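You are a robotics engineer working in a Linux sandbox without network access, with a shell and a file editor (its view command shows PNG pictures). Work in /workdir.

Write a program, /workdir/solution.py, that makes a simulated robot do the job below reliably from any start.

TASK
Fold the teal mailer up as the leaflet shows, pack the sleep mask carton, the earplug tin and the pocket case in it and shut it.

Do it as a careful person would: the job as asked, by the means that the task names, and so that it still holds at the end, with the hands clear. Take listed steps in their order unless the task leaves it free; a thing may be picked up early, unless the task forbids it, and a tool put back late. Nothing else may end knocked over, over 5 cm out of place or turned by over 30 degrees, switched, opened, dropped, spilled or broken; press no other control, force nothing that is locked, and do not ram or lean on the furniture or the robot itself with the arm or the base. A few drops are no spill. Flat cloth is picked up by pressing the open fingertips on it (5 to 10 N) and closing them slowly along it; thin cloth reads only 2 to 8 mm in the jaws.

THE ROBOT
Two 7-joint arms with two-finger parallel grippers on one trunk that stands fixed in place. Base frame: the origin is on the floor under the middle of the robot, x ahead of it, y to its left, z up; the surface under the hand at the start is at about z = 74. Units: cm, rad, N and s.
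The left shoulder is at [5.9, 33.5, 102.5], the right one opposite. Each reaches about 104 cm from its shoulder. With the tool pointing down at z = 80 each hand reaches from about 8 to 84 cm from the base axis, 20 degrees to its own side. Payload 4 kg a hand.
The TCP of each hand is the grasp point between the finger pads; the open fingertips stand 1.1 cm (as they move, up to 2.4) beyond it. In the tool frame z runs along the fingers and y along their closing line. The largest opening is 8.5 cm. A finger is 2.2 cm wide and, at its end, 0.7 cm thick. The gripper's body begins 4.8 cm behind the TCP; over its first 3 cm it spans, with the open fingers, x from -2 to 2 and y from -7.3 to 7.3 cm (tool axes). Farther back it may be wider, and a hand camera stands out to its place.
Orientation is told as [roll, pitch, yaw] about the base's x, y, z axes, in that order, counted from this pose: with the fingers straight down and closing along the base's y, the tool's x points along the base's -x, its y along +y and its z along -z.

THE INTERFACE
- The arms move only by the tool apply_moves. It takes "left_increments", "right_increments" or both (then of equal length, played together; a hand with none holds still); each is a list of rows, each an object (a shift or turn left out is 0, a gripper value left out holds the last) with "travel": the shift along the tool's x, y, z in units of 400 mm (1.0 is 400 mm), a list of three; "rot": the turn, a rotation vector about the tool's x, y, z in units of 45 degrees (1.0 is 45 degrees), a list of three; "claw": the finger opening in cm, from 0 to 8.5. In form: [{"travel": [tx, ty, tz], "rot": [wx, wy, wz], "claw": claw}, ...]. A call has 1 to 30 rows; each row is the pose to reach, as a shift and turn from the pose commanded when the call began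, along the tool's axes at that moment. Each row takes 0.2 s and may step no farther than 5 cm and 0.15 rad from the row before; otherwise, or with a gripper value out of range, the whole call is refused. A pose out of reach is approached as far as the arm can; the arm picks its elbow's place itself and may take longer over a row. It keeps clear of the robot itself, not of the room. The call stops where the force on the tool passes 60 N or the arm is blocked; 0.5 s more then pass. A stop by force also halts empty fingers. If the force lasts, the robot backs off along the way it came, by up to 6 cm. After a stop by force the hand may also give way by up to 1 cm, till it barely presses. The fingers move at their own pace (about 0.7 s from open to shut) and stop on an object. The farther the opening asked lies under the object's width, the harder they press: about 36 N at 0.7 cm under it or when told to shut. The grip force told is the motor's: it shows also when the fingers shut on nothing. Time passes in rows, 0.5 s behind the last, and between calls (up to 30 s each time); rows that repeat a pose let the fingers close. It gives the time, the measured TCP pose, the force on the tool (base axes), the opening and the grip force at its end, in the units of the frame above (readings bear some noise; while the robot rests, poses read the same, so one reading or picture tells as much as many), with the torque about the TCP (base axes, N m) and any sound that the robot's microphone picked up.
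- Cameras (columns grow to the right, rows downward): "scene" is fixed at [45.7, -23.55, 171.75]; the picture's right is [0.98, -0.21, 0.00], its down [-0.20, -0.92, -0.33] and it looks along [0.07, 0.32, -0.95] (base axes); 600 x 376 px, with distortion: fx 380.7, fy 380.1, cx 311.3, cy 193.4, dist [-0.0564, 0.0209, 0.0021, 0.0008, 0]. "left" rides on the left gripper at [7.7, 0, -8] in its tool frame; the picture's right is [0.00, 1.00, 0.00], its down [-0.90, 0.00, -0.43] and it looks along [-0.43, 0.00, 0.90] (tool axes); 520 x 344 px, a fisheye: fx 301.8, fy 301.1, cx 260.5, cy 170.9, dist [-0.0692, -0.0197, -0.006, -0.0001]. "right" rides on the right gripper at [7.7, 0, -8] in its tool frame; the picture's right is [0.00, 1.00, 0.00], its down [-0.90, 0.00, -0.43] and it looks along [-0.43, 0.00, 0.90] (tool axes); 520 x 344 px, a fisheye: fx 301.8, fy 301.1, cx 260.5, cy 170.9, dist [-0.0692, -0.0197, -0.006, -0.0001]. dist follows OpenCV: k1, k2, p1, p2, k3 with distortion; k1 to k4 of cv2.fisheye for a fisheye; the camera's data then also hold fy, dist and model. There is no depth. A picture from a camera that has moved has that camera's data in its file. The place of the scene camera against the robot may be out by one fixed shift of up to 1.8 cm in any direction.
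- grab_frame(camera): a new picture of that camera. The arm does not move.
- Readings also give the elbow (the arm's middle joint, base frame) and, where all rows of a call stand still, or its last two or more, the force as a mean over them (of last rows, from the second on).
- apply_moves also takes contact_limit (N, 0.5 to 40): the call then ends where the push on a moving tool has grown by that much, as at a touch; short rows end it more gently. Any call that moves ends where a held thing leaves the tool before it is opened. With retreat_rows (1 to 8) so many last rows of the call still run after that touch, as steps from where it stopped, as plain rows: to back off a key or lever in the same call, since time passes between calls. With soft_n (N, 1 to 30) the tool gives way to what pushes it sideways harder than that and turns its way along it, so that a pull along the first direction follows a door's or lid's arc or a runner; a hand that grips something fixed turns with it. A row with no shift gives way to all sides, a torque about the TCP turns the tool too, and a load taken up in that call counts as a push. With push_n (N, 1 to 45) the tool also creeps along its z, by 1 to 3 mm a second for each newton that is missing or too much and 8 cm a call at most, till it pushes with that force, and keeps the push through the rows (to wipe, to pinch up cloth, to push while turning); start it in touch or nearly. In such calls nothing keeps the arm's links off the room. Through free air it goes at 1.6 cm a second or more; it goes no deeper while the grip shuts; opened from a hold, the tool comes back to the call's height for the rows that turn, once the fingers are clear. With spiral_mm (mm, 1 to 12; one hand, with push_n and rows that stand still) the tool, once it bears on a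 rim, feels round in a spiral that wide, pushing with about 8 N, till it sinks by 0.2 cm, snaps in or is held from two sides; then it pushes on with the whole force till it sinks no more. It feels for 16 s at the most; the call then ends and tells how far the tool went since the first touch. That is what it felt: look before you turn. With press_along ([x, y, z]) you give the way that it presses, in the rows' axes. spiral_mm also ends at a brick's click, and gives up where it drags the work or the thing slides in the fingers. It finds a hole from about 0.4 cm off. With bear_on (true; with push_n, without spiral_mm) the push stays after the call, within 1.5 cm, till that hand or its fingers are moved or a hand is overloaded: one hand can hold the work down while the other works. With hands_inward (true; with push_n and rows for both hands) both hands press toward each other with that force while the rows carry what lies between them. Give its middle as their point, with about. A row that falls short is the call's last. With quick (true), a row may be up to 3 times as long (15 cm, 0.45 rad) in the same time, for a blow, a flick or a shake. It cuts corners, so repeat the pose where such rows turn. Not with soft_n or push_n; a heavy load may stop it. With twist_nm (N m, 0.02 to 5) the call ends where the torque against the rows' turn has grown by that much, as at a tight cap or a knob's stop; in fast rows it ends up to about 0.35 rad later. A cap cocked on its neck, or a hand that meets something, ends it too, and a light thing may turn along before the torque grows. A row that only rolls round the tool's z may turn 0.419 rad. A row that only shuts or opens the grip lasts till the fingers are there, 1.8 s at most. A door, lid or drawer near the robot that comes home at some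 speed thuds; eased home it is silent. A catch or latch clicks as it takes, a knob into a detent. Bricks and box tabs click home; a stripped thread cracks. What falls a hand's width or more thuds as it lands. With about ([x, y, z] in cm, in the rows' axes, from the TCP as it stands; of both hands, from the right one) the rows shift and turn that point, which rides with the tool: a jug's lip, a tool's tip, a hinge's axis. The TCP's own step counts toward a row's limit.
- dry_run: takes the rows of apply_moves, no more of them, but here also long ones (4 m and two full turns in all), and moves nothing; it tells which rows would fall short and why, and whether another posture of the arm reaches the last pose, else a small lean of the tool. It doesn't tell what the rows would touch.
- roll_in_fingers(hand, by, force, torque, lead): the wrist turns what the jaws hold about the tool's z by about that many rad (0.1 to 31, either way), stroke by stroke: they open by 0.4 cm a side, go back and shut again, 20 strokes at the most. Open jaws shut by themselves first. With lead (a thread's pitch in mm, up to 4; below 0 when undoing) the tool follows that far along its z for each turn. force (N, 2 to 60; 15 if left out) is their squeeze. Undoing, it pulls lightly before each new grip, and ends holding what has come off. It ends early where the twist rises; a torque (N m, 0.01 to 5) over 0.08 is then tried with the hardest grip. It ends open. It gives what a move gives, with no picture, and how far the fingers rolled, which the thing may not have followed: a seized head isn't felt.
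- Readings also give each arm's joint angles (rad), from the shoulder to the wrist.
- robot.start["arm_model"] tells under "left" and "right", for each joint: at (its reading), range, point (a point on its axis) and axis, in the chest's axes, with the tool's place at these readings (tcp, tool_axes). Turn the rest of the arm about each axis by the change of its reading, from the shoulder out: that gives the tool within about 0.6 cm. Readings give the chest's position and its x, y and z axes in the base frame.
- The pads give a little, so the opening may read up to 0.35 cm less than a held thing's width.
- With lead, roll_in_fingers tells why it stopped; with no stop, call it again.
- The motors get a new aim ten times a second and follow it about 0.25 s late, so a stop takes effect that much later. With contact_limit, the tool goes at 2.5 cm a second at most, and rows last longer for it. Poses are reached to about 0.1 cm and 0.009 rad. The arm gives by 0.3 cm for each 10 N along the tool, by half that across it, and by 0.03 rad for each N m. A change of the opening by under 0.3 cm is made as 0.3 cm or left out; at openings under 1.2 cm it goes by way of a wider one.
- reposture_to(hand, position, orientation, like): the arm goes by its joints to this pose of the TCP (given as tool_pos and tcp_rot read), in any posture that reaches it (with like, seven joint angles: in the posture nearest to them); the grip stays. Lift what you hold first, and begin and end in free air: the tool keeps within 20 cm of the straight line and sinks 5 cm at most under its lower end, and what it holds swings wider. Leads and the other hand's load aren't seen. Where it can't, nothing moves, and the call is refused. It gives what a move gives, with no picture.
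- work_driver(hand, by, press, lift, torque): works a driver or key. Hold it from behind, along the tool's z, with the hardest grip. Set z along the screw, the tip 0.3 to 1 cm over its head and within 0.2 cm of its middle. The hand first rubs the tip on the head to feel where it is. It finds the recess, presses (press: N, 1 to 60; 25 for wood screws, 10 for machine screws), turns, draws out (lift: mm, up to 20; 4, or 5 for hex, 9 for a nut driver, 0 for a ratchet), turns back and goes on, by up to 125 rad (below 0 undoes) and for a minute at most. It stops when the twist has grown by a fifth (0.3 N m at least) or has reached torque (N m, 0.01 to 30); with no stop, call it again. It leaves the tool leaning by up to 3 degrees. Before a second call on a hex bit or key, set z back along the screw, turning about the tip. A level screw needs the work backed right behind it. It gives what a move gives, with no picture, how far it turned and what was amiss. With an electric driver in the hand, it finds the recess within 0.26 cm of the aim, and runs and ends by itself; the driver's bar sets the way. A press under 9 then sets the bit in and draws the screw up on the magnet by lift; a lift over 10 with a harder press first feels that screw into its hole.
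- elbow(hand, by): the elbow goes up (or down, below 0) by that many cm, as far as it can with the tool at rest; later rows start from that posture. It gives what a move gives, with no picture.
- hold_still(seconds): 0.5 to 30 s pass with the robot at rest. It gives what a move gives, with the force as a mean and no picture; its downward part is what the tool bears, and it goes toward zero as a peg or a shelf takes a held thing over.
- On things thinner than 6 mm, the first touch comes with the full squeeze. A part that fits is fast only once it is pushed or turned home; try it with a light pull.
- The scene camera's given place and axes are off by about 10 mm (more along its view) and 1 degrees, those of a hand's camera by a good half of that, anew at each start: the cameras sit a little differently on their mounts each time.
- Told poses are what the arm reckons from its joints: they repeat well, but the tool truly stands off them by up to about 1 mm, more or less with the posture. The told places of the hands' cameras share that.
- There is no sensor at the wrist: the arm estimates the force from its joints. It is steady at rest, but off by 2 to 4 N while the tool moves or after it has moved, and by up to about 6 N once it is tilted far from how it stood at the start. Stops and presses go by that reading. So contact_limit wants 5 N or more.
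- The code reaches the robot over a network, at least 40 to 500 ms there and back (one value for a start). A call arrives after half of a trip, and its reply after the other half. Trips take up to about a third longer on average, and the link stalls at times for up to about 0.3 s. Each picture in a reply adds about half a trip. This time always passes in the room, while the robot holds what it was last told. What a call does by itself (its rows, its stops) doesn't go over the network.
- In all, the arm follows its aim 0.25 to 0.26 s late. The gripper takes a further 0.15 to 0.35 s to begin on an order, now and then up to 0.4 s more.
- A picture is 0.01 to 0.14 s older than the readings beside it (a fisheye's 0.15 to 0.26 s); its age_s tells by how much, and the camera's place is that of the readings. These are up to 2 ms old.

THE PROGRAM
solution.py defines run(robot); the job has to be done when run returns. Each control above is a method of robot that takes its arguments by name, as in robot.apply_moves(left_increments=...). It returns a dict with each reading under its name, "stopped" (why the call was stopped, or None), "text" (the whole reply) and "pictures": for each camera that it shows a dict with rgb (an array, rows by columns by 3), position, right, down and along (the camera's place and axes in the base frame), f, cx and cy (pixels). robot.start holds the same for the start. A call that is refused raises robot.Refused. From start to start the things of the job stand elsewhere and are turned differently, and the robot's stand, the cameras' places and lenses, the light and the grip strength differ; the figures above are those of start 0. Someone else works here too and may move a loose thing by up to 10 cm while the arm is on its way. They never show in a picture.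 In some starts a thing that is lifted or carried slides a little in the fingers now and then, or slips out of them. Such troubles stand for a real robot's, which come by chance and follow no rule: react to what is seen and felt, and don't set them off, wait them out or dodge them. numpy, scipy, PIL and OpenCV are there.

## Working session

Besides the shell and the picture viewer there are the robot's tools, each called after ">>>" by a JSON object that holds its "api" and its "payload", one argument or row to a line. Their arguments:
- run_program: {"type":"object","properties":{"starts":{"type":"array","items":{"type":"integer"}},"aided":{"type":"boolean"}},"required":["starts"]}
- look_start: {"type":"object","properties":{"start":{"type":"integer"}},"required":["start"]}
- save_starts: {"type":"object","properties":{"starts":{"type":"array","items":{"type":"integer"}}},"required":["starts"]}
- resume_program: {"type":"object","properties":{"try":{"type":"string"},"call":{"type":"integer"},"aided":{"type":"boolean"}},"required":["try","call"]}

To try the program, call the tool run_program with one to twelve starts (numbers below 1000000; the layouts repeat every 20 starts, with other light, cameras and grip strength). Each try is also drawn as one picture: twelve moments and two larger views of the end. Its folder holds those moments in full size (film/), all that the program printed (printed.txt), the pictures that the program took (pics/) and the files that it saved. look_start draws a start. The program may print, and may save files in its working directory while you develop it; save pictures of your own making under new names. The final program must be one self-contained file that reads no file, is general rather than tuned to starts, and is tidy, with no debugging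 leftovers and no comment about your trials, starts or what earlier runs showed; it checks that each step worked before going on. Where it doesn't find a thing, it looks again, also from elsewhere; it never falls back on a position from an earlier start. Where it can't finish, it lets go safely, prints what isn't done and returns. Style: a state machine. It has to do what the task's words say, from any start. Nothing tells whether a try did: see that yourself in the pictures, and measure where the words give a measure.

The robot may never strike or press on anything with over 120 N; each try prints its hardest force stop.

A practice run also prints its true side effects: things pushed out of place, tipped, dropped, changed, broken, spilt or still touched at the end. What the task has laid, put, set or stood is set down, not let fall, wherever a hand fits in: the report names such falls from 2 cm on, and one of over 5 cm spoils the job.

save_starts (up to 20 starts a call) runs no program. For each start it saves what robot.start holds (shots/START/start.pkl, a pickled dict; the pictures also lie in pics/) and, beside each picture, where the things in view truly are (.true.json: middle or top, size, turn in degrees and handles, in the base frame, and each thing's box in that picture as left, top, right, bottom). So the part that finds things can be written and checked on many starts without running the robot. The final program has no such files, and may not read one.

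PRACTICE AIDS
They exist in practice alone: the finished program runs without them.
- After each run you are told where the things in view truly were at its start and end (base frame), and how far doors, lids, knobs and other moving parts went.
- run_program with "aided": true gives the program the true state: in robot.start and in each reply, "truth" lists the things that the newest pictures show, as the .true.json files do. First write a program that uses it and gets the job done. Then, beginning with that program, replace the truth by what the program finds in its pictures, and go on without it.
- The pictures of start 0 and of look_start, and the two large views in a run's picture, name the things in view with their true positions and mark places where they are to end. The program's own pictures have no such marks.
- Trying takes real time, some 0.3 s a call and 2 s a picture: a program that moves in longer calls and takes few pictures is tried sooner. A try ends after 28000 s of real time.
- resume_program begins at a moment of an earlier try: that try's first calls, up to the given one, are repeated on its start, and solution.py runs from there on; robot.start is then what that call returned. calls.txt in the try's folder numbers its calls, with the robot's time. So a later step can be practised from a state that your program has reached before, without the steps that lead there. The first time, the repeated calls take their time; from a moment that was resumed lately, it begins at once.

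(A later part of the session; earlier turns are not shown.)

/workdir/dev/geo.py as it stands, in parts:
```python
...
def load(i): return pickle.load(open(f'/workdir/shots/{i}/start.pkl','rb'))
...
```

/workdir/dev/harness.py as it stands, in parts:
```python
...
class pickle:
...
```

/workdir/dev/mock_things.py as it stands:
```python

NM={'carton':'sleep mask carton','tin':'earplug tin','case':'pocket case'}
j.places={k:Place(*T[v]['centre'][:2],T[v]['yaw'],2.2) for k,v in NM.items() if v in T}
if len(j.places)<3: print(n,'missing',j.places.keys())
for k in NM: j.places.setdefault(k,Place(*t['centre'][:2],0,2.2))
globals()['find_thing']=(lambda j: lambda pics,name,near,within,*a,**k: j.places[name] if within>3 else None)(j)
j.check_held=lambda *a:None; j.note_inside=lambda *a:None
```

```bash
cd /workdir && sed -n 260,660p src/f_job*
```

```text
            def tips(poses, z):
                def tip(side, place):
                    return within_reach(side, place, lambda ahead, left: Frame().pose(
                        place - TABLE * UP, tool(45 * side, ahead, left), 0))

                return {side: [tip(side, Frame(*pose).world(side * corner + z * UP)) for pose in poses]
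                        for side in HAND}

            arms.play(tips(route[:1], 9))
            arms.play(tips(route[:1], 1.2))
            arms.play(tips(route[:1], -0.2), step=0.4)
            arms.play(tips(route, -0.2), step=1.0)
            arms.play(tips(route[-1:], 2), step=0.7)
            self.box.update(zip(POSE_KEYS, route[0] + 0.85 * (route[-1] - route[0])))
        raise Trouble("the blank does not follow the fingers")

    # ------------------------------------------------------------ states: folding

    def raise_front_wall(self):
        """The left hand pins the floor; the right one works its fingertips under the front wall and lifts it."""
        arms = self.arms
        if self.box["front"] > 50:
            return
        if self.tries:
            self.square_up()
        arms.play({LEFT: [self.frame.pose((6, 5, 20), tool(180, 28, 28), 0)], RIGHT: arms.way_home(RIGHT)})
        arms.swing_elbow(LEFT, [-0.5, 1.05, -0.45, 1.1, 0.2, 1.9, 0.1])
        self.press(LEFT, (3.2, 2), tool(180, 32, 28), 1.4, slide=-0.7)
        arms.move(RIGHT, view(RIGHT, self.frame.world((-8, 0, 0)), -20, 27, 0, -20))
        self.measure([self.shoot(RIGHT)], {})
        frame, edge = self.frame, 6.25
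        arms.move(RIGHT, *[on_front_edge(frame, (edge + 1, z), (edge + 1.5, z)) for z in (9, 0.5)])
        arms.move(RIGHT, on_front_edge(frame, (edge + 1, -0.25), (edge + 1.5, -0.25)), step=0.3)
        z, r = frame.local(arms.point(RIGHT, open_tips(8.5, -1.1)))[2] - 0.03, edge - 0.6
        arms.move(RIGHT, on_front_edge(frame, (edge + 1, z - 0.15), (edge + 1.5, z)),
                  on_front_edge(frame, (r, z - 0.35), (r + 0.5, z - 0.05)), step=0.4)
        arms.move(RIGHT, on_front_edge(frame, (r - 0.1, z + 1), (r + 0.5, z)),
                  on_front_edge(frame, (r + 0.5, z + 1), (r - 0.1, z)),
                  on_front_edge(frame, (r + 0.4, z + 0.6), (r - 0.2, z + 0.6)), pace=0.04)

        def carrying(angle):
            c, s = cos_sin(angle)
            tip = (np.interp(angle, (60, 90), (r, 5.0)) * c,
                   np.interp(angle, (60, 90), (edge, 5.2)) * s - np.interp(angle, (22, 60, 90), (1.1, 1.2, 0)))
            return on_front_edge(frame, tip, tip, np.interp(angle, (15, 70), (0, 10)))

        arms.move(RIGHT, *map(carrying, sweep(22, 158, 10)), step=0.8)
        arms.wait(25)
        arms.move(RIGHT, *map(carrying, sweep(150, 90, 15)))
        arms.move(RIGHT, *[on_front_edge(frame, tip, tip, 10) for tip in ((3, 6), (edge, 8))], step=2)
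        arms.move(RIGHT, frame.pose((-8, -18, 18), tool(-20, 0, -20), 8.5))
        self.unpress(LEFT)
        arms.start_afresh(*HAND)
        self.box.update({"front": 85, ("front ear", LEFT): -30, ("front ear", RIGHT): -30})
        self.look({"front": 85, ("front ear", LEFT): 30, ("front ear", RIGHT): 30})
        self.expect("front", 50)

    def raise_back_wall(self):
        """Lift the blank by its front wall so that a finger gets under the lid, and fold the back wall upright."""
        self.move_along(self.route(self.edge + 15.3, np.clip(self.box["y"], 14, 28)))
        arms, frame = self.arms, self.frame
        if self.box["back"] > 40:
            return
        self.take_front_wall(LEFT)
        arms.move(RIGHT, under_lid(frame, -19, 12), under_lid(frame, -19))
        down, tilt = arms.goal[LEFT], turn(frame.axes[:, 0], -12)
        if arms.move(LEFT, Pose(down.p + frame.axes @ vec(2.5, 0, 15.5), tilt @ down.R, None), step=2, carrying=True):
            raise Trouble("the blank slipped out of the jaws")
        self.peek("lifted")
        arms.move(RIGHT, under_lid(frame, -9), step=2)
        self.peek("entered")
        arms.play({LEFT: [down._replace(p=down.p + 6 * UP), down], RIGHT: [behind_back_wall(frame, LID_RAISED)]},
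                  step=1.5)
        self.peek("lowered")
        self.leave_front_wall(LEFT)
        lean = roomy_lean(lambda lean: frame.pose((-0.2, 1, 0), tool(270, -8, lean)))
        self.press(LEFT, (-0.2, 1), tool(270, -8, lean), 0.8)
        self.peek("pressed")
        arms.move(RIGHT, *[behind_back_wall(frame, a) for a in sweep(LID_RAISED, 97, 4)])
        arms.wait(8 + 4 * self.tries)
        self.peek("up")
        arms.move(RIGHT, *[behind_back_wall(frame, a) for a in sweep(90, LID_RAISED)],
                  behind_back_wall(frame, LID_RAISED, -19))
        self.unpress(LEFT)
        self.box.update(front=84, back=47)
        self.look({"front": 15, "back": 47})
        self.expect("back", 40)

    def crease_back_wall(self):
        """The left hand pins the side flap; the right one folds the back wall far over, so that it stays up."""
        self.raise_back_wall()
        arms, frame = self.arms, self.frame
        arms.move(LEFT, frame.pose((0, 18.5, 16), tool(270, 0, 15)))
        self.press(LEFT, (0, 18.5), tool(270, 0, 15), 1.1, claw=8)
        arms.move(RIGHT, under_lid(frame, -19, 12), under_lid(frame, -19))
        arms.move(RIGHT, under_lid(frame, -9), *[behind_back_wall(frame, a) for a in sweep(LID_RAISED, 178, 6)],
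                  step=1.5)
        arms.move(RIGHT, *[behind_back_wall(frame, a) for a in sweep(170, 60, 10)], behind_back_wall(frame, 60, -19),
                  step=2)
        self.unpress(LEFT)
        self.box.update({"front": 80, "back": 75, ("back ear", LEFT): -14, ("back ear", RIGHT): -14})
        self.look({"front": 20, "back": 50, "lid": 10, ("back ear", LEFT): 20, ("back ear", RIGHT): 20})
        self.expect("back", 58)

    def fold_ears(self, side):
        """One hand holds the front wall upright while the other folds the two ears on its side."""
        back_ear, front_ear = ears(side)
        self.draw_along(-side, self.box_route(14.0))
        self.look({"back": 10}, [side])
        self.arms.move(side, self.frame.pose((3, 15 * side, 22), tool(90 * side, 0, 35 * side), 0))
        if self.box[back_ear] < 80:
            self.fold_flap(side, 1, (HALF_U + 0.3, EAR_V, 2.6), along=3.8, start=self.box[back_ear], most=168,
                           swing=57 - 0.6 * SIDE_LEAN[side], hold=15,
                           sag=2.6 / np.tan(np.radians(self.box["back"])) - 0.3)
        if self.box[front_ear] < 80:
            self.fold_flap(side, -1, (HALF_U, EAR_V, 3.0), along=3.6, start=self.box[front_ear], most=162,
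                           swing=0, hold=15)
        self.leave_front_wall(-side)
        self.box.update({back_ear: 90, front_ear: 90})
        self.look({"back": 12, "front": 10, back_ear: 110, front_ear: 110}, aheads=(8, -16))
        for ear in ears(side):
            self.expect(ear, 80)

    def lift_side_flap(self, side):
        """The holding hand tips the box, so that the other gets under the flat side flap and can raise it."""
        arms, frame, holder = self.arms, self.frame, -side
        down, under = arms.goal[holder], under_side_flap(frame, side, 24)
        pivot = frame.world((0, holder * HALF_V, 0))
        tipped = [Pose(pivot + R @ (down.p - pivot), R @ down.R, None)
                  for R in (turn(frame.axes[:, 0], side * angle) for angle in sweep(0, 18, 3))]
        outside = under._replace(p=under.p - 3.9 * under.R[:, 2])
        arms.move(side, outside._replace(p=outside.p + 13 * UP), outside)
        arms.move(holder, *tipped)
        arms.move(side, under, step=1.5)
        arms.move(holder, *tipped[::-1])
        for stretch in ((24, 34), (34, 48), (48, 64), (64, 82)):
            arms.move(side, *[under_side_flap(frame, side, a) for a in sweep(*stretch, 4)[1:]], step=1, pace=0.06)

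    def lock_side(self, side):
        """Swing the inner wall down and squeeze it against the outer one until its tabs click into the floor."""
        arms, frame = self.arms, self.frame
        arms.move(side, rolling(frame, side, 4.7, 6.4), step=1)
        self.peek("level")
        arms.move(side, rolling(frame, side, 4.7, 3.5), step=1)
        for opening, z in ((4.6, 1.6), (3.8, 1.0), (3.0, 0.8), (2.3, 0.8), (1.7, 0.8), (1.3, 0.8)):
            arms.move(side, astride_roll(frame, side, opening, z), step=0.5)
        self.peek("near")
        for opening, depth in ((0.95, 0.2), (0.6, 1.0), (0.9, 1.0), (0.6, 1.5), (0, 1.5)):
            arms.move(side, astride_roll(frame, side, opening, 0.7))
            if arms.opening(side) < 0.75:
                raise Trouble("the side wall is not between the jaws")
            arms.move(side, arms.shift(side, -depth * UP), step=0.3)
            arms.wait(4)
            self.peek("pressed")
            arms.move(side, arms.shift(side, depth * UP))
            if arms.clicks:
                break
        else:
            raise Trouble("the tabs do not click home")
        arms.grip(side, 3)
        arms.move(side, arms.shift(side, 8 * UP))

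    def seat(self, side):
        """Press on the top of a locked side wall, which takes its tabs fully home. Tells if the hand bore on it."""
        self.arms.move(side, self.frame.pose((0, side * 8.2, 8), tool(0), 0))
        self.arms.move(side, self.frame.pose((0, side * 8.2, 4.8), tool(0)), step=0.3)
        bears = self.arms.force(side)[2] > 12
        self.arms.move(side, self.arms.shift(side, 4 * UP), step=0.7)
        return bears

    def roll_side(self, side):
        """Raise a side flap, roll it over the two ears and lock it.

        For the first side the left hand holds the back wall just short of upright: if that wall leans out, its ear
        holds the roll up, and if it leans in, the roll lands on its top edge.
        """
        arms, holder = self.arms, -side
        self.draw_along(holder, self.box_route(14.0 if side == RIGHT else 10.0))
        self.look({"back": 10}, [side])
        frame = self.frame
        if self.box["outer", side] < 35:
            self.lift_side_flap(side)
        else:
            arms.move(side, rolling(frame, side, 17, 22), rolling(frame, side, 17, 8),
                      under_side_flap(frame, side, 82), step=2)
        arms.move(side, *[rolling(frame, side, *tip) for tip in ((8.2, 10.6), (6.5, 9.8), (5.2, 8.4))], step=1)
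        self.peek("half")
        if side == RIGHT:
            self.leave_front_wall(holder)
            arms.start_afresh(holder)
            arms.move(holder, *[on_back_ear(frame, holder, self.box["back"], above, 4) for above in (11, 5, 0)])
            self.pinch(holder)
            arms.move(holder, *[on_back_ear(frame, holder, a) for a in sweep(self.box["back"], 87, 4)])
            self.peek("upright")
        self.box.update(zip(roll(side) + ears(side), (90, 93, 86, 90, 90)))
        self.lock_side(side)
        seated = self.seat(side)
        arms.grip(holder, 4)
        arms.move(holder, arms.shift(holder, -10 * arms.goal[holder].R[:, 2]))
        self.box.update(front=89, back=89)
        self.look({("outer", side): 20, "lid": 10})
        self.expect(("outer", side), 82)
        if not seated:
            arms.move(side, self.frame.pose((0, side * 8.2, 24), tool(0), 0))
            if not self.seat(side):
                raise Trouble("the hand misses the top of the side wall")

    # ------------------------------------------------------------ states: packing

    def carry(self, name, *poses, **options):
        """Move the right hand with a thing in its jaws. If it is lost, remember where."""
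        arms = self.arms
        why = arms.move(RIGHT, *poses, carrying=True, **options)
        if abs(arms.opening(RIGHT) + 0.1 - THINGS[name].grip) > 0.45 or "left the tool" in (why or ""):
            self.places[name] = Place(*arms.point(RIGHT)[:2], self.places[name].yaw, TRAY_FLOOR + THICK)
            raise Trouble(f"the {name} is not in the jaws")

    def pick(self, name):
        """Hover over a thing until a picture shows it right between the jaws, then take it."""
        def aim():
            return Frame(*self.places[name][:2], self.box["yaw"]) if inside else grasp_frame(name, self.places)

        arms, width, inside = self.arms, THINGS[name].grip, self.in_box(name)
        frame = aim()
        arms.move(RIGHT, on_thing(frame, name, (0, 0, 24), 8.5))
        for _ in range(5):
            arms.move(RIGHT, on_thing(frame, name, (0, 0, 10)))
            picture, place, aimed = self.shoot(RIGHT), self.places[name], frame
            place = (self.find([picture], name, place, 4, place.top)
                     or not inside and self.find([picture], name, place, 12, place.top))
            self.places[name] = place or self.places[name]
            frame = aim()
            if np.linalg.norm(frame.origin - aimed.origin) < 0.6 and abs(frame.yaw - aimed.yaw) < 25:
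                break
        foot = np.clip(self.places[name].top - THICK - 0.2, TRAY_FLOOR - 0.1 * self.tries, 3)
        foot, opening = (PACKED_AT[name][1] + 0.1, width + 2) if inside else (foot, width + 1.1)
        arms.move(RIGHT, on_thing(frame, name, (0, 0, 7), opening), on_thing(frame, name, (0, 0, foot + 2.3)))
        arms.move(RIGHT, on_thing(frame, name, (0, 0, foot)), step=0.5, contact_limit=9)
        if frame.local(arms.point(RIGHT, open_tips(width)))[2] > foot + 1.4:
            raise Trouble(f"a finger has met something beside the {name}")
        arms.grip(RIGHT, width - 0.8)
        self.carry(name, on_thing(frame, name, (0, 0, foot + 2.6)), step=1)
        return frame

    def pack(self, name):
        """Carry a thing round the upright lid and set it down on the box's middle line.

        The hand has room only there, so the carton goes on the floor and the other two go on top of it.
        A thing that has slipped into the box is taken again and set down properly, if the jaws can get at it.
        """
        arms, (u, foot), way_round = self.arms, PACKED_AT[name], [(-1.5, -22), (-1.5, -10)]
        arms.rest(LEFT)
        self.search(name)
        if not self.in_box(name):
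            self.move_along(self.box_route(np.clip(self.places[name].y + 23, self.box["y"], 26)))
        elif self.in_box(name, 2.0) and self.tries < 3:
            self.places[name], way_round = self.places[name]._replace(top=foot + THICK), []
        else:
            print(f"The {name} has slipped into the box and stays as it fell.")
            del self.places[name]
            return
        source, frame, entry = self.pick(name), self.frame, 0.0 if name == "carton" else u
        self.carry(name, on_thing(source, name, (0, 0, 8.5)),
                   *[on_thing(frame, name, (*spot, 8.5)) for spot in way_round + [(entry, 0)]], step=3)
        self.peek("over")
        for _ in range(3):
            if name == "carton":
                frame = self.aim_carton()
            way_down = (entry, 0, 8.5), (entry, 0, foot + 0.9), (u, 0, foot + 0.6), (u, 0, CARD - 0.2)
            self.carry(name, *[on_thing(frame, name, point) for point in way_down], step=0.5, contact_limit=9)
            if frame.local(arms.point(RIGHT))[2] < 5:
                break
            self.carry(name, on_thing(frame, name, (entry, 0, 8.5)))
            self.measure([self.shoot(RIGHT)], {})
            frame = self.frame
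        else:
            self.carry(name, *[on_thing(frame, name, (*spot, 8.5)) for spot in way_round[:1]],
                       on_thing(source, name, (0, 0, 8.5)))
            self.carry(name, on_thing(source, name, (0, 0, 0)), step=0.5, contact_limit=9)
            raise Trouble(f"the {name} does not go in")
        self.peek("down")
        arms.grip(RIGHT, THINGS[name].grip + 0.9)
        arms.move(RIGHT, arms.shift(RIGHT, 3 * UP), on_thing(frame, name, (0, 0, 14)), step=1.5)
        self.peek("inside")
        arms.move(RIGHT, on_thing(frame, name, (-3, -8, 26), 8.5))
        self.check_packed(name, Place(*frame.world((u, 0, 0))[:2], frame.yaw, foot + THICK))

    def check_packed(self, name, place):
        """Measure the box anew and see that a thing lies where it was set down; if in doubt, look all round."""
        self.places[name] = place
        if not self.find(self.look(), name, place, 3, place.top, least=0.3):
            self.locate(place)
        if not self.in_box(name):
            raise Trouble(f"the {name} is not in the box")
        del self.places[name]

    def aim_carton(self):
        """The carton has little room, so see how it sits in the jaws. Returns the box's frame, shifted to suit."""
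        frame, foot = self.frame, self.arms.point(RIGHT, open_tips(THINGS["carton"].grip)) - 0.45 * UP
        held = self.find([self.shoot(RIGHT)], "carton", foot, 2.5, foot[2] - TABLE + THICK)
        slid = (vec(held.x, held.y, 0) - foot) @ frame.axes[:, 0] if held else 0.0
        return Frame(*frame.world((-np.clip(slid, -0.8, 2.5), 0, 0))[:2], frame.yaw)

    # ------------------------------------------------------------ states: shutting

    def fold_wing(self, side):
        """One hand holds the lid's top edge while the other folds the wing on its side."""
        self.move_along(self.box_route(10.0))
        arms, frame, wing = self.arms, self.frame, ("wing", side)
        arms.move(side, frame.pose((6, 20 * side, 26), tool(90 * side, 0, 45 * side), 0))
        arms.move(-side, on_lid_edge(frame, -side, 13, 5), on_lid_edge(frame, -side, 0, 5))
        self.pinch(-side)
        self.fold_flap(side, 1, (HALF_U, LID_V, 13.0), along=4.0, start=0, most=168,
                       swing=64 - 0.6 * SIDE_LEAN[side], hold=0)
        arms.move(side, arms.shift(side, 8 * UP))
        arms.grip(-side, 5)
        arms.move(-side, on_lid_edge(frame, -side, 13, 5))
        self.box[wing] = 85
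        self.look({wing: 85, "lid": 10})
        self.expect(wing, 78)

    def crease_tuck(self):
        """Pinch the tuck from the right, bend the lid far down and back, then the tuck."""
        arms, frame, lid, tuck = self.arms, self.frame, self.box["lid"], self.box["tuck"]
        arms.move(RIGHT, frame.pose((6, -22, 24), tool(-90, 0, -75), 4), frame.pose((6, -22, 22), tool(-180, 0, -85)),
                  on_tuck(frame, lid, tuck, -14), on_tuck(frame, lid, tuck))
        self.pinch(RIGHT)
        self.check_hold()
        bends = ((lid, tuck), (42, 15), (80, 10), (42, 45), (42, 97), (42, 52))
        arms.move(RIGHT, *[on_tuck(frame, *b) for pair in zip(bends, bends[1:]) for b in sweep(*pair, 6)[1:]])
        arms.grip(RIGHT, 4)
        arms.move(RIGHT, on_tuck(frame, 42, 52, -18), frame.pose((-5, -18, 24), tool(-90, 0, -60), 8))
        self.box.update(lid=40, tuck=46)

    def hold_down(self):
        """The left hand, nearly level, bears on the top of the left wall, where it is clear of the lid and its wing."""
        def holding(v, z):
            return self.frame.pose((3.2, v, z), tool(180, 0, 80), 0, (0, -0.7, 2.4))

        self.arms.move(LEFT, holding(12.5, 24), holding(11, 7.6), holding(8.35, 7.4))
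        self.arms.move(LEFT, holding(8.35, 5.5), step=0.4)
        self.check_hold()

    def check_hold(self):
        if self.arms.force(LEFT)[2] < 6:
            raise Trouble("the left hand does not bear on the box")

    def steer_tuck(self):
        """With a fingertip on the lid and one on the tuck, bend the tuck under and lower it behind the front wall."""
        def follow(*bends):
            for pair in zip(bends, bends[1:]):
                arms.move(RIGHT, *[cage(frame, *bend) for bend in sweep(*pair, 3)[1:]])
                self.check_hold()
                self.peek("cage")

        arms, frame, start = self.arms, self.frame, (self.box["lid"], self.box["tuck"], 3.8)
        arms.move(RIGHT, cage(frame, *start, 3), cage(frame, *start, 0.3))
        follow(start, (58, 68, 3.8), (58, 82, 3.8), (51, 97, 3.8), (47, 112, 3.8))
        for tuck in (122, 130, 138):
            way_in = (47, 112, 3.8), (47, tuck, 3.8), (60, tuck, 3.6), (70, tuck - 9, 2.9)
            follow(*way_in)
            if np.linalg.norm(arms.force(RIGHT)) < 10:
                return
            follow(*way_in[::-1])
        raise Trouble("the tuck does not pass the front wall")

    def shut_lid(self):
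        """The left hand holds the box down; the right one steers the tuck in and presses the lid home."""
        arms, frame = self.arms, self.frame
        self.hold_down()
        if self.box["tuck"] < 35:
            self.crease_tuck()
        self.peek("creased")
        self.check_hold()
        arms.move(RIGHT, frame.pose((-4, -4, 23), tool(-90, 0, -20), 8.5))
        if self.box["lid"] < 72:
            self.steer_tuck()
        arms.move(RIGHT, on_lid(frame, 70))
        self.peek("onlid")
        arms.move(RIGHT, *[on_lid(frame, a) for a in (78, 85, 90, 93)], step=0.4)
        self.peek("shut")
        arms.move(RIGHT, on_lid(frame, 90, 8), step=0.6)
        self.unpress(LEFT)
        self.box.update(lid=90, tuck=88)
        self.look({"lid": 50})
        self.expect("lid", 83)
        arms.rest(*HAND)
```

```bash
cd /workdir && ls runs/111_start214 runs/111_start214/film runs/111_start218 && ls runs/111_start218/pics | tail -100 | tr '\n' ' ' && cat runs/111_start218/printed.txt && cat dev/mock.py
```

```text
runs/111_start214:
calls.txt
film
film.png
pics
printed.txt
solution.py

runs/111_start214/film:
00_0s.png
01_6s.png
02_6s.png
03_11s.png
04_17s.png
05_23s.png
06_23s.png
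07_28s.png
08_34s.png
09_39s.png
10_39s.png
11_42s.png

runs/111_start218:
calls.txt
film
film.png
pics
printed.txt
solution.py
604_right.json 604_right.png 607_right.json 607_right.png 609_right.json 609_right.png 611_right.json 611_right.png 614_right.json 614_right.png 616_right.json 616_right.png 618_right.json 618_right.png 621_right.json 621_right.png 623_right.json 623_right.png 625_right.json 625_right.png 629_right.json 629_right.png 631_right.json 631_right.png 633_right.json 633_right.png 636_right.json 636_right.png 638_right.json 638_right.png 640_right.json 640_right.png 651_left.json 651_left.png 652_right.json 652_right.png 654_left.json 654_left.png 655_right.json 655_right.png 659_right.json 659_right.png 661_right.json 661_right.png 663_right.json 663_right.png 666_right.json 666_right.png 669_right.json 669_right.png 671_right.json 671_right.png 674_right.json 674_right.png 676_right.json 676_right.png 678_right.json 678_right.png 681_right.json 681_right.png 683_right.json 683_right.png 685_right.json 685_right.png 688_right.json 688_right.png 690_right.json 690_right.png 692_right.json 692_right.png 695_right.json 695_right.png 697_right.json 697_right.png 699_right.json 699_right.png 702_right.json 702_right.png 705_right.json 705_right.png 707_right.json 707_right.png 710_right.json 710_right.png 712_right.json 712_right.png 714_right.json 714_right.png 717_right.json 717_right.png 719_right.json 719_right.png 721_right.json 721_right.png 724_right.json 724_right.png 726_right.json 726_right.png 728_right.json 728_right.png pack (case): the case is not in the jaws
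pack (case): the case is not in sight
pack (case): the case is not in sight
pack (case): the case is not in sight
pack (case): the case is not in sight
Not done: pack (case), fold wing (left), fold wing (right), shut lid
import sys,os,json,glob
import warnings; warnings.simplefilter("ignore")
sys.path.insert(0,'/workdir/dev')
from kin import ARM,track
G=[0.0,0.0]
src=''.join(open(f).read() for f in sorted(glob.glob('/workdir/src/[a-f]_*.py')))
exec(compile(src,'src','exec'))
def segd(a,b,c,d):
    t=np.linspace(0,1,6)[:,None]; return np.linalg.norm((a+(b-a)*t)[:,None]-(c+(d-c)*t)[None],axis=2).min()
class Mock:
    class Refused(Exception): pass
    def __init__(s):
        s.P={h:Arms.HOME[h][:2] for h in HAND}; s.o={1:8.5,-1:8.5}; s.t=0; s.n=0; s.trace=[]; s.q={}; s.state=''
        for h in HAND: s.q[h]=ARM[HAND[h]].ik(*s.P[h],Arms.POSTURE[h])[0]
        s.start=s.reply()
    def reply(s):
        r=dict(stopped=None,text='heard: click',clock=s.t); s.n+=1
        for h,n in HAND.items():
            r[n+'_tool_pos']=list(s.P[h][0]); r[n+'_tcp_rot']=list(Rotation.from_matrix(s.P[h][1]@FINGERS_DOWN).as_euler('xyz')); r[n+'_opening']=max(s.o[h],0.9 if s.state.startswith('roll') and h==int(s.state[9:]) else THINGS[s.state[4:]].grip if s.state.startswith('pack') and (abs(s.o[h]-THINGS[s.state[4:]].grip+0.8)<1e-6 and h==-1) else 0.27); r[n+'_force']=[0,0,0 if h==-1 and s.state=='shut_lid' else 15]
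            r[n+'_elbow']=ARM[n].fk(s.q[h])[2][3]
        return r
    def apply_moves(s,**kw):
        n=0; base=dict(s.P)
        for i in range(30):
            err={1:0,-1:0}
            for h,nm in HAND.items():
                rows=kw.get(nm+'_increments')
                if not rows or i>=len(rows): continue
                assert len(rows)<=30; r=rows[i]; p,R=base[h]; n=i+1
                q=p+R@np.array(r['travel'])*40; Q=R@Rotation.from_rotvec(np.array(r['rot'])*np.pi/4).as_matrix()
                assert np.linalg.norm(q-s.P[h][0])<=5 and Rotation.from_matrix(s.P[h][1].T@Q).magnitude()<=0.15,(q-s.P[h][0],Rotation.from_matrix(s.P[h][1].T@Q).magnitude())
                s.P[h]=(q,Q); s.o[h]=r.get('claw',s.o[h])
                s.q[h],err[h],_=track(ARM[nm],q,Q,s.q[h],*G)
            if n==i+1: s.trace.append((s.state,dict(s.P),dict(s.q),err,s.n))
        s.t+=0.2*n+0.7; return s.reply()
    def reposture_to(s,hand,position,orientation,like):
        h=1 if hand=='left' else -1; R=Rotation.from_euler('xyz',orientation).as_matrix()@FINGERS_DOWN
        s.P[h]=(np.array(position),R); s.q[h]=ARM[hand].ik(*s.P[h],like)[0]; return s.reply()
    def hold_still(s,seconds): s.t+=seconds; return s.reply()
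class M(Job):
    def shoot(s,side): return None
    def measure(s,*a,**k): pass
    def peek(s,*a): pass
    def step(s,st,a,b): s.robot.state=st+''.join(map(str,a)); return super().step(st,a,b)
    def verify(s,*a,**k): pass
def layout(n):
    T={}
    for f in glob.glob(f'/workdir/shots/{n}/pics/*.true.json'):
        d=json.load(open(f)); d=d if isinstance(d,list) else d.get('things',d)
        T.update({t['name']:t for t in d})
    return T
def one(arg):
    n,edge=arg; T=layout(n); m=T['teal mailer']
    r=Mock(); j=M(r); j.box.update(x=m['centre'][0],y=m['centre'][1],yaw=wrap(m['yaw']+90)); j.edge=edge or float(np.clip(m['centre'][0]-16,19,32))
    t=T.get('order tray') or T['earplug tin']; F=Frame(*t['centre'][:2],t['yaw']+(0 if 'order tray' in T else 10))
    j.tray=F.world([(7*a,12*b,0) for k in np.linspace(-1,1,25) for a,b in ((k,1),(k,-1),(1,k),(-1,k))])[:,:2]
    if os.path.exists('/workdir/dev/mock_things.py'): exec(open('/workdir/dev/mock_things.py').read(),globals(),locals())
    j.state=2; j.run(); W={}
    if len(sys.argv)>2:
        np.set_printoptions(precision=1,suppress=True,linewidth=200); last=None
        for i,(st,P,q,err,k) in enumerate(r.trace):
            if st==sys.argv[2] and (i+1==len(r.trace) or r.trace[i+1][4]!=k): print(k,P[1][0],ARM['left'].fk(q[1])[2][3],q[1],round(err[1],1),'|',P[-1][0],ARM['right'].fk(q[-1])[2][3])
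    for st,P,q,err,k in r.trace:
        J={h:np.vstack([ARM[HAND[h]].fk(q[h])[2],P[h][0]-6*P[h][1][:,2]]) for h in HAND}
        links={h:[(J[h][a],J[h][b]) for a,b in ((1,3),(3,5),(5,7))] for h in HAND}
        d=[segd(*a,*b) for a in links[1] for b in links[-1]]
        W.setdefault(st,[]).append([err[1],err[-1],max(J[1][3][1],J[1][5][1]),min(d[:-1]),d[-1],q[1][3],q[-1][3],k])
    out=f'{n} e{j.edge:.0f} end({j.box["x"]:.0f},{j.box["y"]:.0f}) t{r.t:.0f}:'
    for st,a in W.items():
        a=np.array(a); f=[]
        if a[:,0].max()>0.1: f.append(f'Lerr{a[:,0].max():.1f}@{a[a[:,0].argmax(),7]-a[0,7]:.0f}')
        if a[:,1].max()>0.1: f.append(f'Rerr{a[:,1].max():.1f}@{a[a[:,1].argmax(),7]-a[0,7]:.0f}')
        if a[:,2].max()>59: f.append(f'y{a[:,2].max():.0f}@{a[a[:,2].argmax(),7]-a[0,7]:.0f}')
        if a[:,3].min()<15: f.append(f'arms{a[:,3].min():.0f}@{a[a[:,3].argmin(),7]-a[0,7]:.0f}')
        if a[:,5].max()>2.47: f.append(f'Lq4={a[:,5].max():.2f}')
        if f: out+=f' [{st} '+' '.join(f)+']'
    return out
if __name__=='__main__':
    from multiprocessing import Pool
    ns=eval(sys.argv[1]) if len(sys.argv)>1 else range(20)
    E={0:32,1:22,2:22,3:32,4:22,5:27,6:19,8:22,9:27}
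    with Pool(os.cpu_count()) as p:
        for o in p.imap(one,[(n,E.get(n)) for n in ns]): print(o,flush=True)
```

>>> {"api": "save_starts", "payload": {
  "starts": [214,218,14,34,54,74]
}}

```text
shots/214: start.pkl, pics/000_scene.true.json, pics/000_right.true.json, pics/000_left.true.json
shots/218: start.pkl, pics/000_scene.true.json, pics/000_right.true.json, pics/000_left.true.json
shots/14: start.pkl, pics/000_scene.true.json, pics/000_right.true.json, pics/000_left.true.json
shots/34: start.pkl, pics/000_scene.true.json, pics/000_right.true.json, pics/000_left.true.json
shots/54: start.pkl, pics/000_scene.true.json, pics/000_right.true.json, pics/000_left.true.json
shots/74: start.pkl, pics/000_scene.true.json, pics/000_right.true.json, pics/000_left.true.json
```

View /workdir/runs/111_start214/film.png

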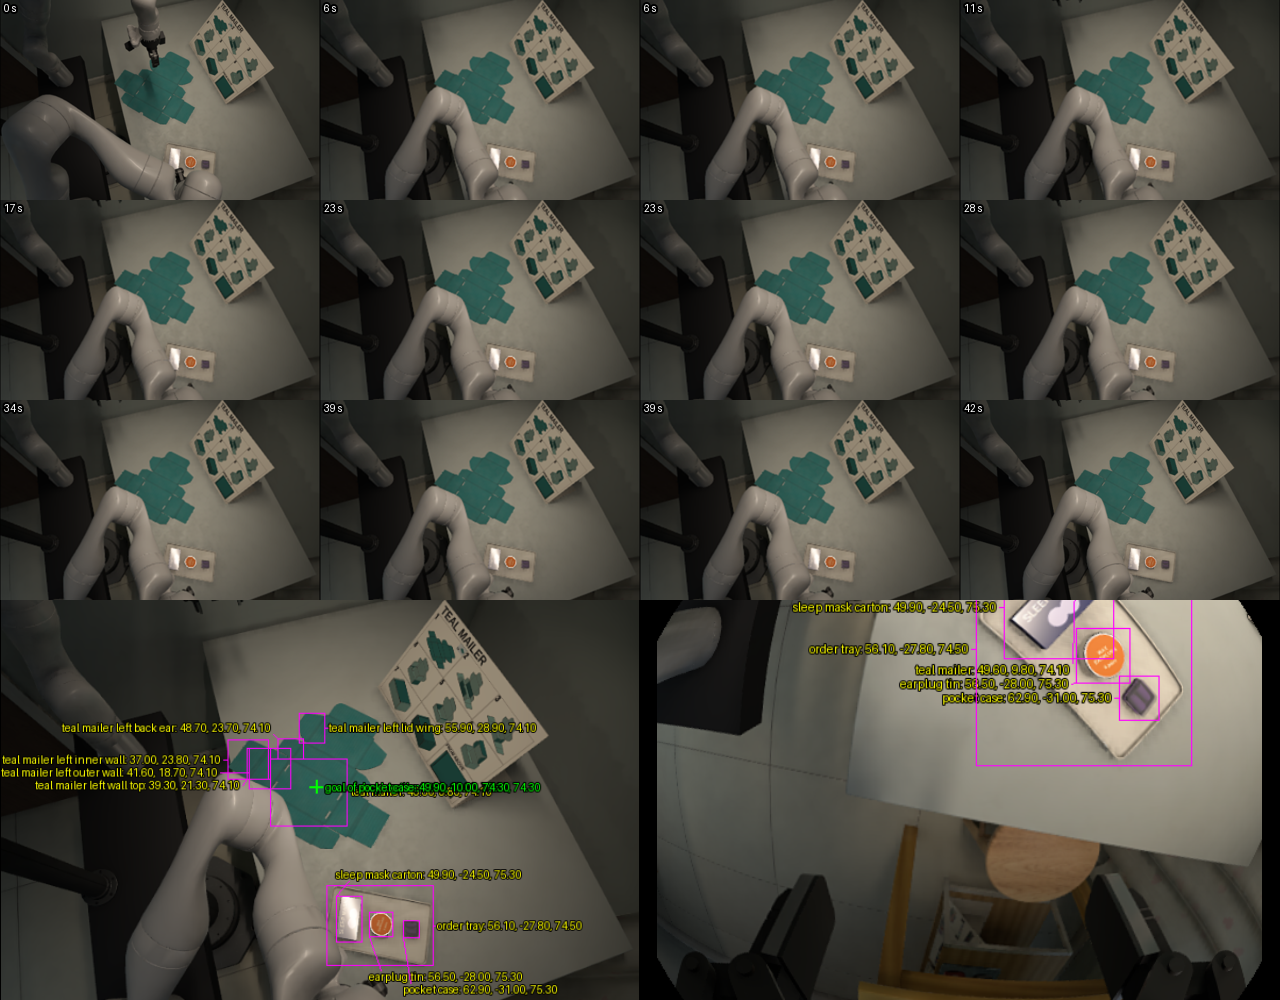

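```bash
cd /workdir && python3 - <<'E'
import pickle,glob,os,numpy as np
for d in sorted(glob.glob('shots/*'),key=lambda s:int(s.split('/')[1])):
    s=pickle.load(open(d+'/start.pkl','rb'))
    print(d,s['left_tool_pos'],s['left_joint angles'] if 'left_joint angles' in s else [k for k in s], s['right_tool_pos'],s.get('right_joint angles'))
E
```

```text
shots/0 [50.36, 20.31, 100.53] [-0.176, 0.49, -0.71, 1.475, 0.326, 1.295, 2.578] [50.44, -20.24, 105.32] [-0.244, 0.503, -0.871, 1.353, 0.38, 1.456, 2.534]
shots/1 [48.55, 24.43, 101.05] [-0.161, 0.38, -0.508, 1.557, 0.19, 1.255, 2.765] [43.35, -15.46, 106.5] [-0.105, 0.335, -0.761, 1.489, 0.234, 1.41, 2.477]
shots/2 [53.08, 25.12, 99.2] [-0.483, 0.757, -1.25, 1.438, 0.716, 1.45, 2.379] [45.07, -8.98, 105.3] [0.354, 0.382, -0.293, 1.377, 0.11, 1.398, 2.496]
shots/3 [40.88, 21.07, 108.26] [-0.635, 0.513, -1.522, 1.564, 0.513, 1.552, 2.251] [43.21, -15.74, 105.5] [-0.115, 0.333, -0.759, 1.524, 0.232, 1.375, 2.48]
shots/4 [51.53, 17.25, 100.6] [-0.059, 0.524, -0.642, 1.398, 0.316, 1.323, 2.545] [50.77, -19.18, 101.39] [-0.23, 0.553, -0.885, 1.424, 0.428, 1.363, 2.475]
shots/5 [52.04, 15.71, 103.36] [0.08, 0.494, -0.463, 1.302, 0.216, 1.395, 2.608] [54.05, -31.89, 98.48] [-0.574, 0.691, -1.086, 1.443, 0.614, 1.37, 2.608]
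shots/6 [56.51, 38.72, 99.39] [0.496, 0.714, 1.168, 1.37, -0.651, 1.47, -2.503] [45.73, -4.63, 100.01] [0.492, 0.473, -0.201, 1.4, 0.094, 1.278, 2.443]
shots/7 [42.78, 16.86, 107.77] [-0.119, 0.29, -0.716, 1.489, 0.19, 1.433, 2.539] [52.13, -15.35, 100.33] [-0.028, 0.562, -0.672, 1.358, 0.347, 1.339, 2.494]
shots/8 [46.77, 27.63, 107.4] [-0.609, 0.442, -1.131, 1.464, 0.398, 1.484, 2.625] [49.69, -22.13, 104.5] [-0.401, 0.562, -1.101, 1.41, 0.497, 1.466, 2.456]
shots/9 [47.05, 27.21, 107.41] [-0.534, 0.407, -1.007, 1.454, 0.344, 1.47, 2.67] [50.55, -19.88, 98.49] [-0.25, 0.569, -0.873, 1.501, 0.445, 1.279, 2.466]
shots/10 [55.35, 29.51, 97.61] [-0.421, 0.644, -0.864, 1.41, 0.492, 1.309, 2.672] [44.57, -11.3, 103.41] [0.112, 0.396, -0.59, 1.473, 0.222, 1.339, 2.426]
shots/11 [50.13, 20.96, 99.81] [-0.141, 0.468, -0.621, 1.504, 0.279, 1.258, 2.627] [54.32, -31.44, 98.57] [-0.557, 0.691, -1.075, 1.431, 0.609, 1.374, 2.606]
shots/12 [53.15, 33.2, 101.35] [-0.684, 0.803, -1.398, 1.408, 0.785, 1.56, 2.492] [51.14, -18.4, 98.47] [-0.188, 0.576, -0.831, 1.47, 0.435, 1.283, 2.456]
shots/13 [50.48, 43.18, 103.1] [0.459, 0.527, 1.124, 1.477, -0.476, 1.436, -2.466] [53.78, -7.97, 100.8] [0.201, 0.639, -0.548, 1.169, 0.323, 1.412, 2.429]
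shots/14 [53.53, 9.38, 98.74] [0.176, 0.628, -0.527, 1.251, 0.309, 1.339, 2.454] [51.16, -29.71, 99.04] [-0.562, 0.609, -1.059, 1.525, 0.538, 1.326, 2.59]
shots/15 [47.59, 26.25, 106.76] [2.438, -0.785, 1.433, 1.501, 0.787, 1.717, 2.225] [44.32, -12.16, 104.14] [0.042, 0.393, -0.668, 1.475, 0.244, 1.36, 2.417]
shots/16 [51.41, 17.69, 104.04] [-0.26, 0.634, -1.089, 1.319, 0.553, 1.504, 2.363] [46.42, -28.27, 104.91] [-0.717, 0.623, -1.443, 1.538, 0.618, 1.524, 2.409]
shots/17 [52.18, 34.67, 102.12] [0.52, 0.473, 0.88, 1.475, -0.368, 1.367, -2.765] [43.01, -16.31, 106.65] [-0.138, 0.319, -0.771, 1.506, 0.223, 1.407, 2.498]
shots/18 [49.47, 22.57, 100.85] [-0.182, 0.431, -0.618, 1.518, 0.257, 1.272, 2.672] [42.64, -17.15, 106.38] [-0.171, 0.305, -0.78, 1.532, 0.216, 1.393, 2.519]
shots/19 [48.74, 24.02, 100.62] [-0.176, 0.396, -0.548, 1.559, 0.215, 1.248, 2.737] [43.47, -14.92, 105.72] [-0.045, 0.335, -0.691, 1.499, 0.215, 1.384, 2.485]
shots/34 [44.41, 11.9, 106.1] [0.166, 0.353, -0.483, 1.422, 0.164, 1.408, 2.491] [47.84, -25.83, 102.2] [-0.576, 0.578, -1.227, 1.55, 0.548, 1.403, 2.447]
shots/54 [52.35, 14.41, 100.97] [0.089, 0.532, -0.492, 1.326, 0.248, 1.344, 2.562] [44.45, -31.27, 107.93] [-0.859, 0.572, -1.52, 1.524, 0.572, 1.583, 2.496]
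shots/74 [45.36, 7.36, 105.52] [0.384, 0.408, -0.297, 1.332, 0.119, 1.419, 2.466] [49.29, -38.79, 98.4] [0.483, 0.456, 0.915, 1.644, -0.379, 1.232, -2.632]
shots/214 [51.95, 16.01, 100.31] [0.056, 0.513, -0.485, 1.381, 0.239, 1.307, 2.59] [47.64, -37.27, 99.99] [0.759, 0.592, 1.395, 1.674, -0.592, 1.386, -2.417]
shots/218 [49.9, 21.38, 98.45] [-0.222, 0.501, -0.737, 1.541, 0.347, 1.234, 2.574] [51.1, -18.45, 103.66] [-0.166, 0.524, -0.803, 1.351, 0.372, 1.421, 2.515]
```

View /workdir/runs/111_start218/film.png

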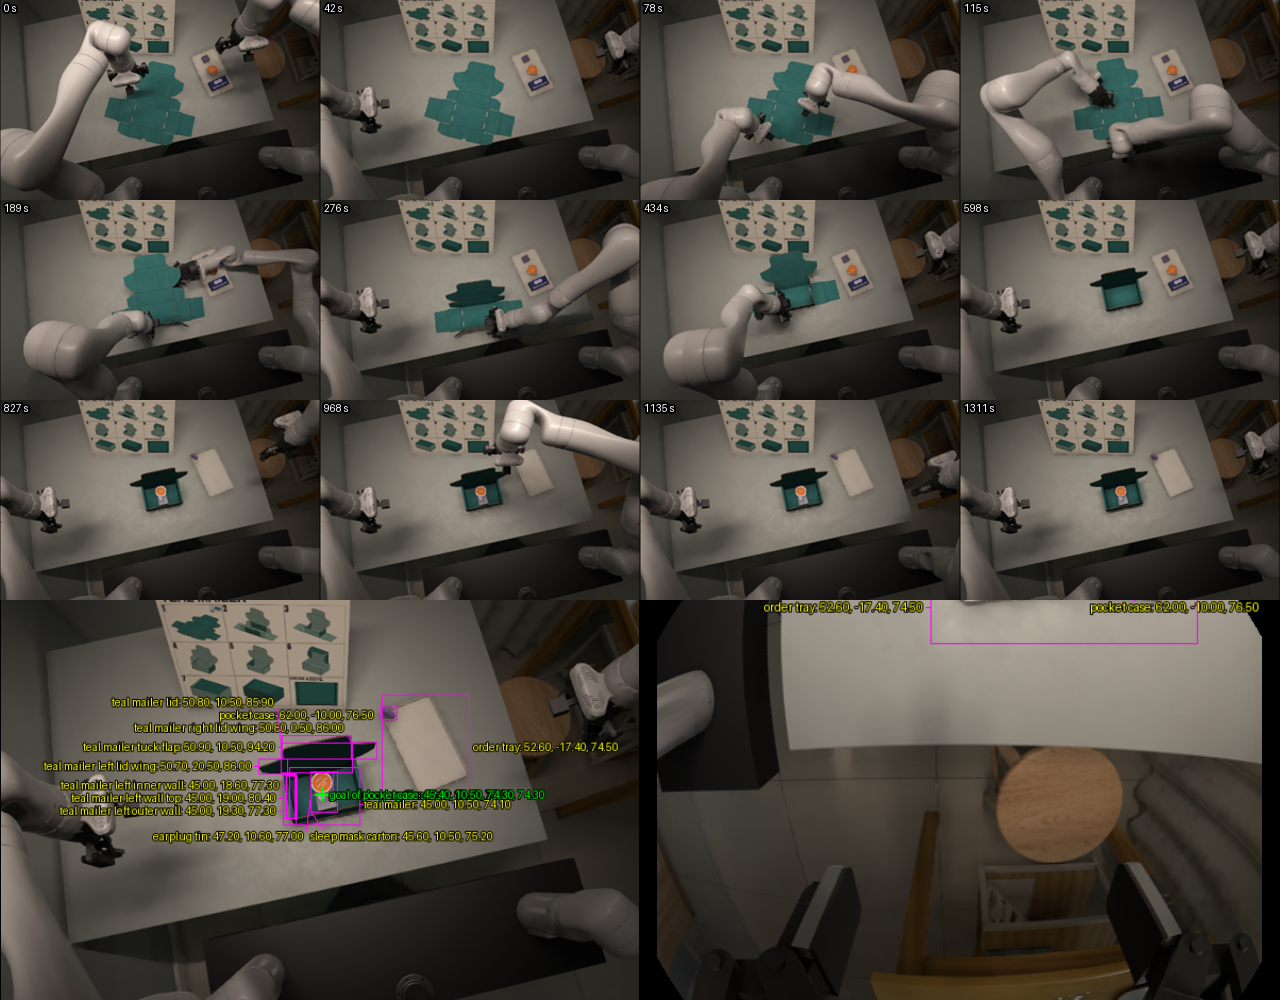

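```bash
cd /workdir && ls runs/111_start218/pics/*.png | sed 's/.*\///' | tr '\n' ' ' | cut -c1-2500; echo; cat dev/vt.py; cat dev/mont.py; cat dev/mk; cat dev/final
```

```text
000_left.png 000_right.png 000_scene.png 006_left.png 007_right.png 011_left.png 013_left.png 016_left.png 020_right.png 022_right.png 025_right.png 033_right.png 035_right.png 038_right.png 042_right.png 044_right.png 047_right.png 053_left.png 054_right.png 064_left.png 065_right.png 077_right.png 096_left.png 097_right.png 123_left.png 124_right.png 142_left.png 143_right.png 152_left.png 165_left.png 166_right.png 168_left.png 169_right.png 179_right.png 193_left.png 194_right.png 196_left.png 197_right.png 207_right.png 251_left.png 252_right.png 260_left.png 296_left.png 297_right.png 305_right.png 307_right.png 309_right.png 312_right.png 318_right.png 325_left.png 326_right.png 333_right.png 335_right.png 337_right.png 340_right.png 352_left.png 353_right.png 360_right.png 362_right.png 364_right.png 368_right.png 384_left.png 385_right.png 387_left.png 388_right.png 392_right.png 395_right.png 397_right.png 400_right.png 402_right.png 404_right.png 407_right.png 409_right.png 411_right.png 414_right.png 416_right.png 419_right.png 422_right.png 424_right.png 426_right.png 429_right.png 431_right.png 433_right.png 436_right.png 438_right.png 440_right.png 444_right.png 446_right.png 448_right.png 451_right.png 453_right.png 455_right.png 458_right.png 460_right.png 462_right.png 474_left.png 475_right.png 477_left.png 478_right.png 482_right.png 484_right.png 486_right.png 489_right.png 491_right.png 493_right.png 496_right.png 498_right.png 500_right.png 504_right.png 506_right.png 508_right.png 511_right.png 513_right.png 515_right.png 518_right.png 520_right.png 522_right.png 525_right.png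 527_right.png 530_right.png 533_right.png 535_right.png 537_right.png 540_right.png 542_right.png 544_right.png 547_right.png 549_right.png 551_right.png 563_left.png 564_right.png 566_left.png 567_right.png 571_right.png 573_right.png 575_right.png 578_right.png 580_right.png 582_right.png 585_right.png 587_right.png 589_right.png 592_right.png 595_right.png 597_right.png 600_right.png 602_right.png 604_right.png 607_right.png 609_right.png 611_right.png 614_right.png 616_right.png 618_right.png 621_right.png 623_right.png 625_right.png 629_right.png 631_right.png 633_right.png 636_right.png 638_right.png 640_right.png 651_left.png 652_right.png 654_left.png 655_right.png 659_right.png 661_right.png 663_right.png 666_right.png 669_right.png 671_right.png 674_right.png 676_right.png 678_right.png 681_right.png 683_right.png 685_right.png 688_right.png 690_righ

import sys,glob,json,time
exec(''.join(open(f'/workdir/src/{f}.py').read() for f in ('a_head','b_arms','c_vision')))
np.set_printoptions(precision=2,suppress=True,linewidth=200)
def loadpic(f,err=None):
    d=json.load(open(f[:-4]+'.json')); d['rgb']=cv2.imread(f)[:,:,::-1]; s=1 if 'left' in f.split('/')[-1] else -1
    p=Picture(s,d,np.zeros(6) if err is None else np.array(err[s])); p.file=f; return p
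def draw(p,state,edges=True):
    im=np.clip((p.rgb[:,:,::-1]/p.white)**0.8*215,0,255).astype('u1').copy(); pl=place_panels(state)
    for n,(R,t) in pl.items():
        P=outline_samples(n,0.35)[0]@R.T+t; v=~hidden(P,p.position,pl)
        for q in p.project(P[v]): cv2.circle(im,(int(round(q[0])),int(round(q[1]))),0,(0,0,255),-1)
    if edges:
        for n,face,px,ac,found in match_edges(p,pl,3):
            for q,f in zip(px,found): cv2.circle(im,(int(round(q[0])),int(round(q[1]))),1,(0,255,255) if f else (255,0,255),-1)
    cv2.putText(im,p.file.split('/')[-1][:-4],(4,14),0,0.5,(0,255,255),1)
    return im
def sheet(ims,cols,out='/tmp/m.png',sc=1):
    ims=list(ims)
    while len(ims)%cols: ims.append(np.zeros_like(ims[0]))
    im=np.vstack([np.hstack(ims[i:i+cols]) for i in range(0,len(ims),cols)])
    cv2.imwrite(out,im if sc==1 else cv2.resize(im,None,fx=sc,fy=sc,interpolation=cv2.INTER_AREA))
import sys,cv2,numpy as np,os
# mont.py out cols scale files...
out,cols,sc=sys.argv[1],int(sys.argv[2]),float(sys.argv[3])
ims=[]
for f in sys.argv[4:]:
    im=cv2.imread(f); im=cv2.resize(im,None,fx=sc,fy=sc,interpolation=cv2.INTER_CUBIC if sc>1 else cv2.INTER_AREA)
    g=np.percentile(im,97); im=np.clip((im/ max(g,60))**0.8*235,0,255).astype(np.uint8)
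    cv2.putText(im,os.path.basename(f)[:-4],(4,14),0,0.5,(0,255,255),1); ims.append(im)
H=max(i.shape[0] for i in ims); W=max(i.shape[1] for i in ims)
ims=[cv2.copyMakeBorder(i,0,H-i.shape[0],0,W-i.shape[1],0) for i in ims]
while len(ims)%cols: ims.append(np.zeros_like(ims[0]))
cv2.imwrite(out,np.vstack([np.hstack(ims[i:i+cols]) for i in range(0,len(ims),cols)]))
#!/bin/bash
# usage: mk 'PEEK=[..]; ...'
cd /workdir; cat src/[a-f]_*.py > solution.py
echo "TRUTH=True; HALT=True; STOP=None; PEEK=[]; CAMS=('scene','left','right'); $1" >> solution.py
cat dev/harness.py >> solution.py; [ -n "$2" ] && cat $2 >> solution.py
python3 -c "import ast;ast.parse(open('solution.py').read())"
#!/usr/bin/env python3
import glob,re,ast
t=''.join(open(f).read() for f in sorted(glob.glob('/workdir/src/[a-f]_*.py'))+['/workdir/src/z_run.py'])
t=re.sub(r'(?m)^ *self\.peek\(.*\)\n','',t)
t=re.sub(r'(?m)^ *CONTRAST\.append.*\n','',t)
t=t.replace('CONTRAST = []\n\n\n','')
assert 'peek' not in t and 'CONTRAST' not in t and 'truth' not in t
ast.parse(t)
open('/workdir/solution.py','w').write(t)
print(len(t.splitlines()),'lines; long:',[i+1 for i,l in enumerate(t.splitlines()) if len(l)>120])
```

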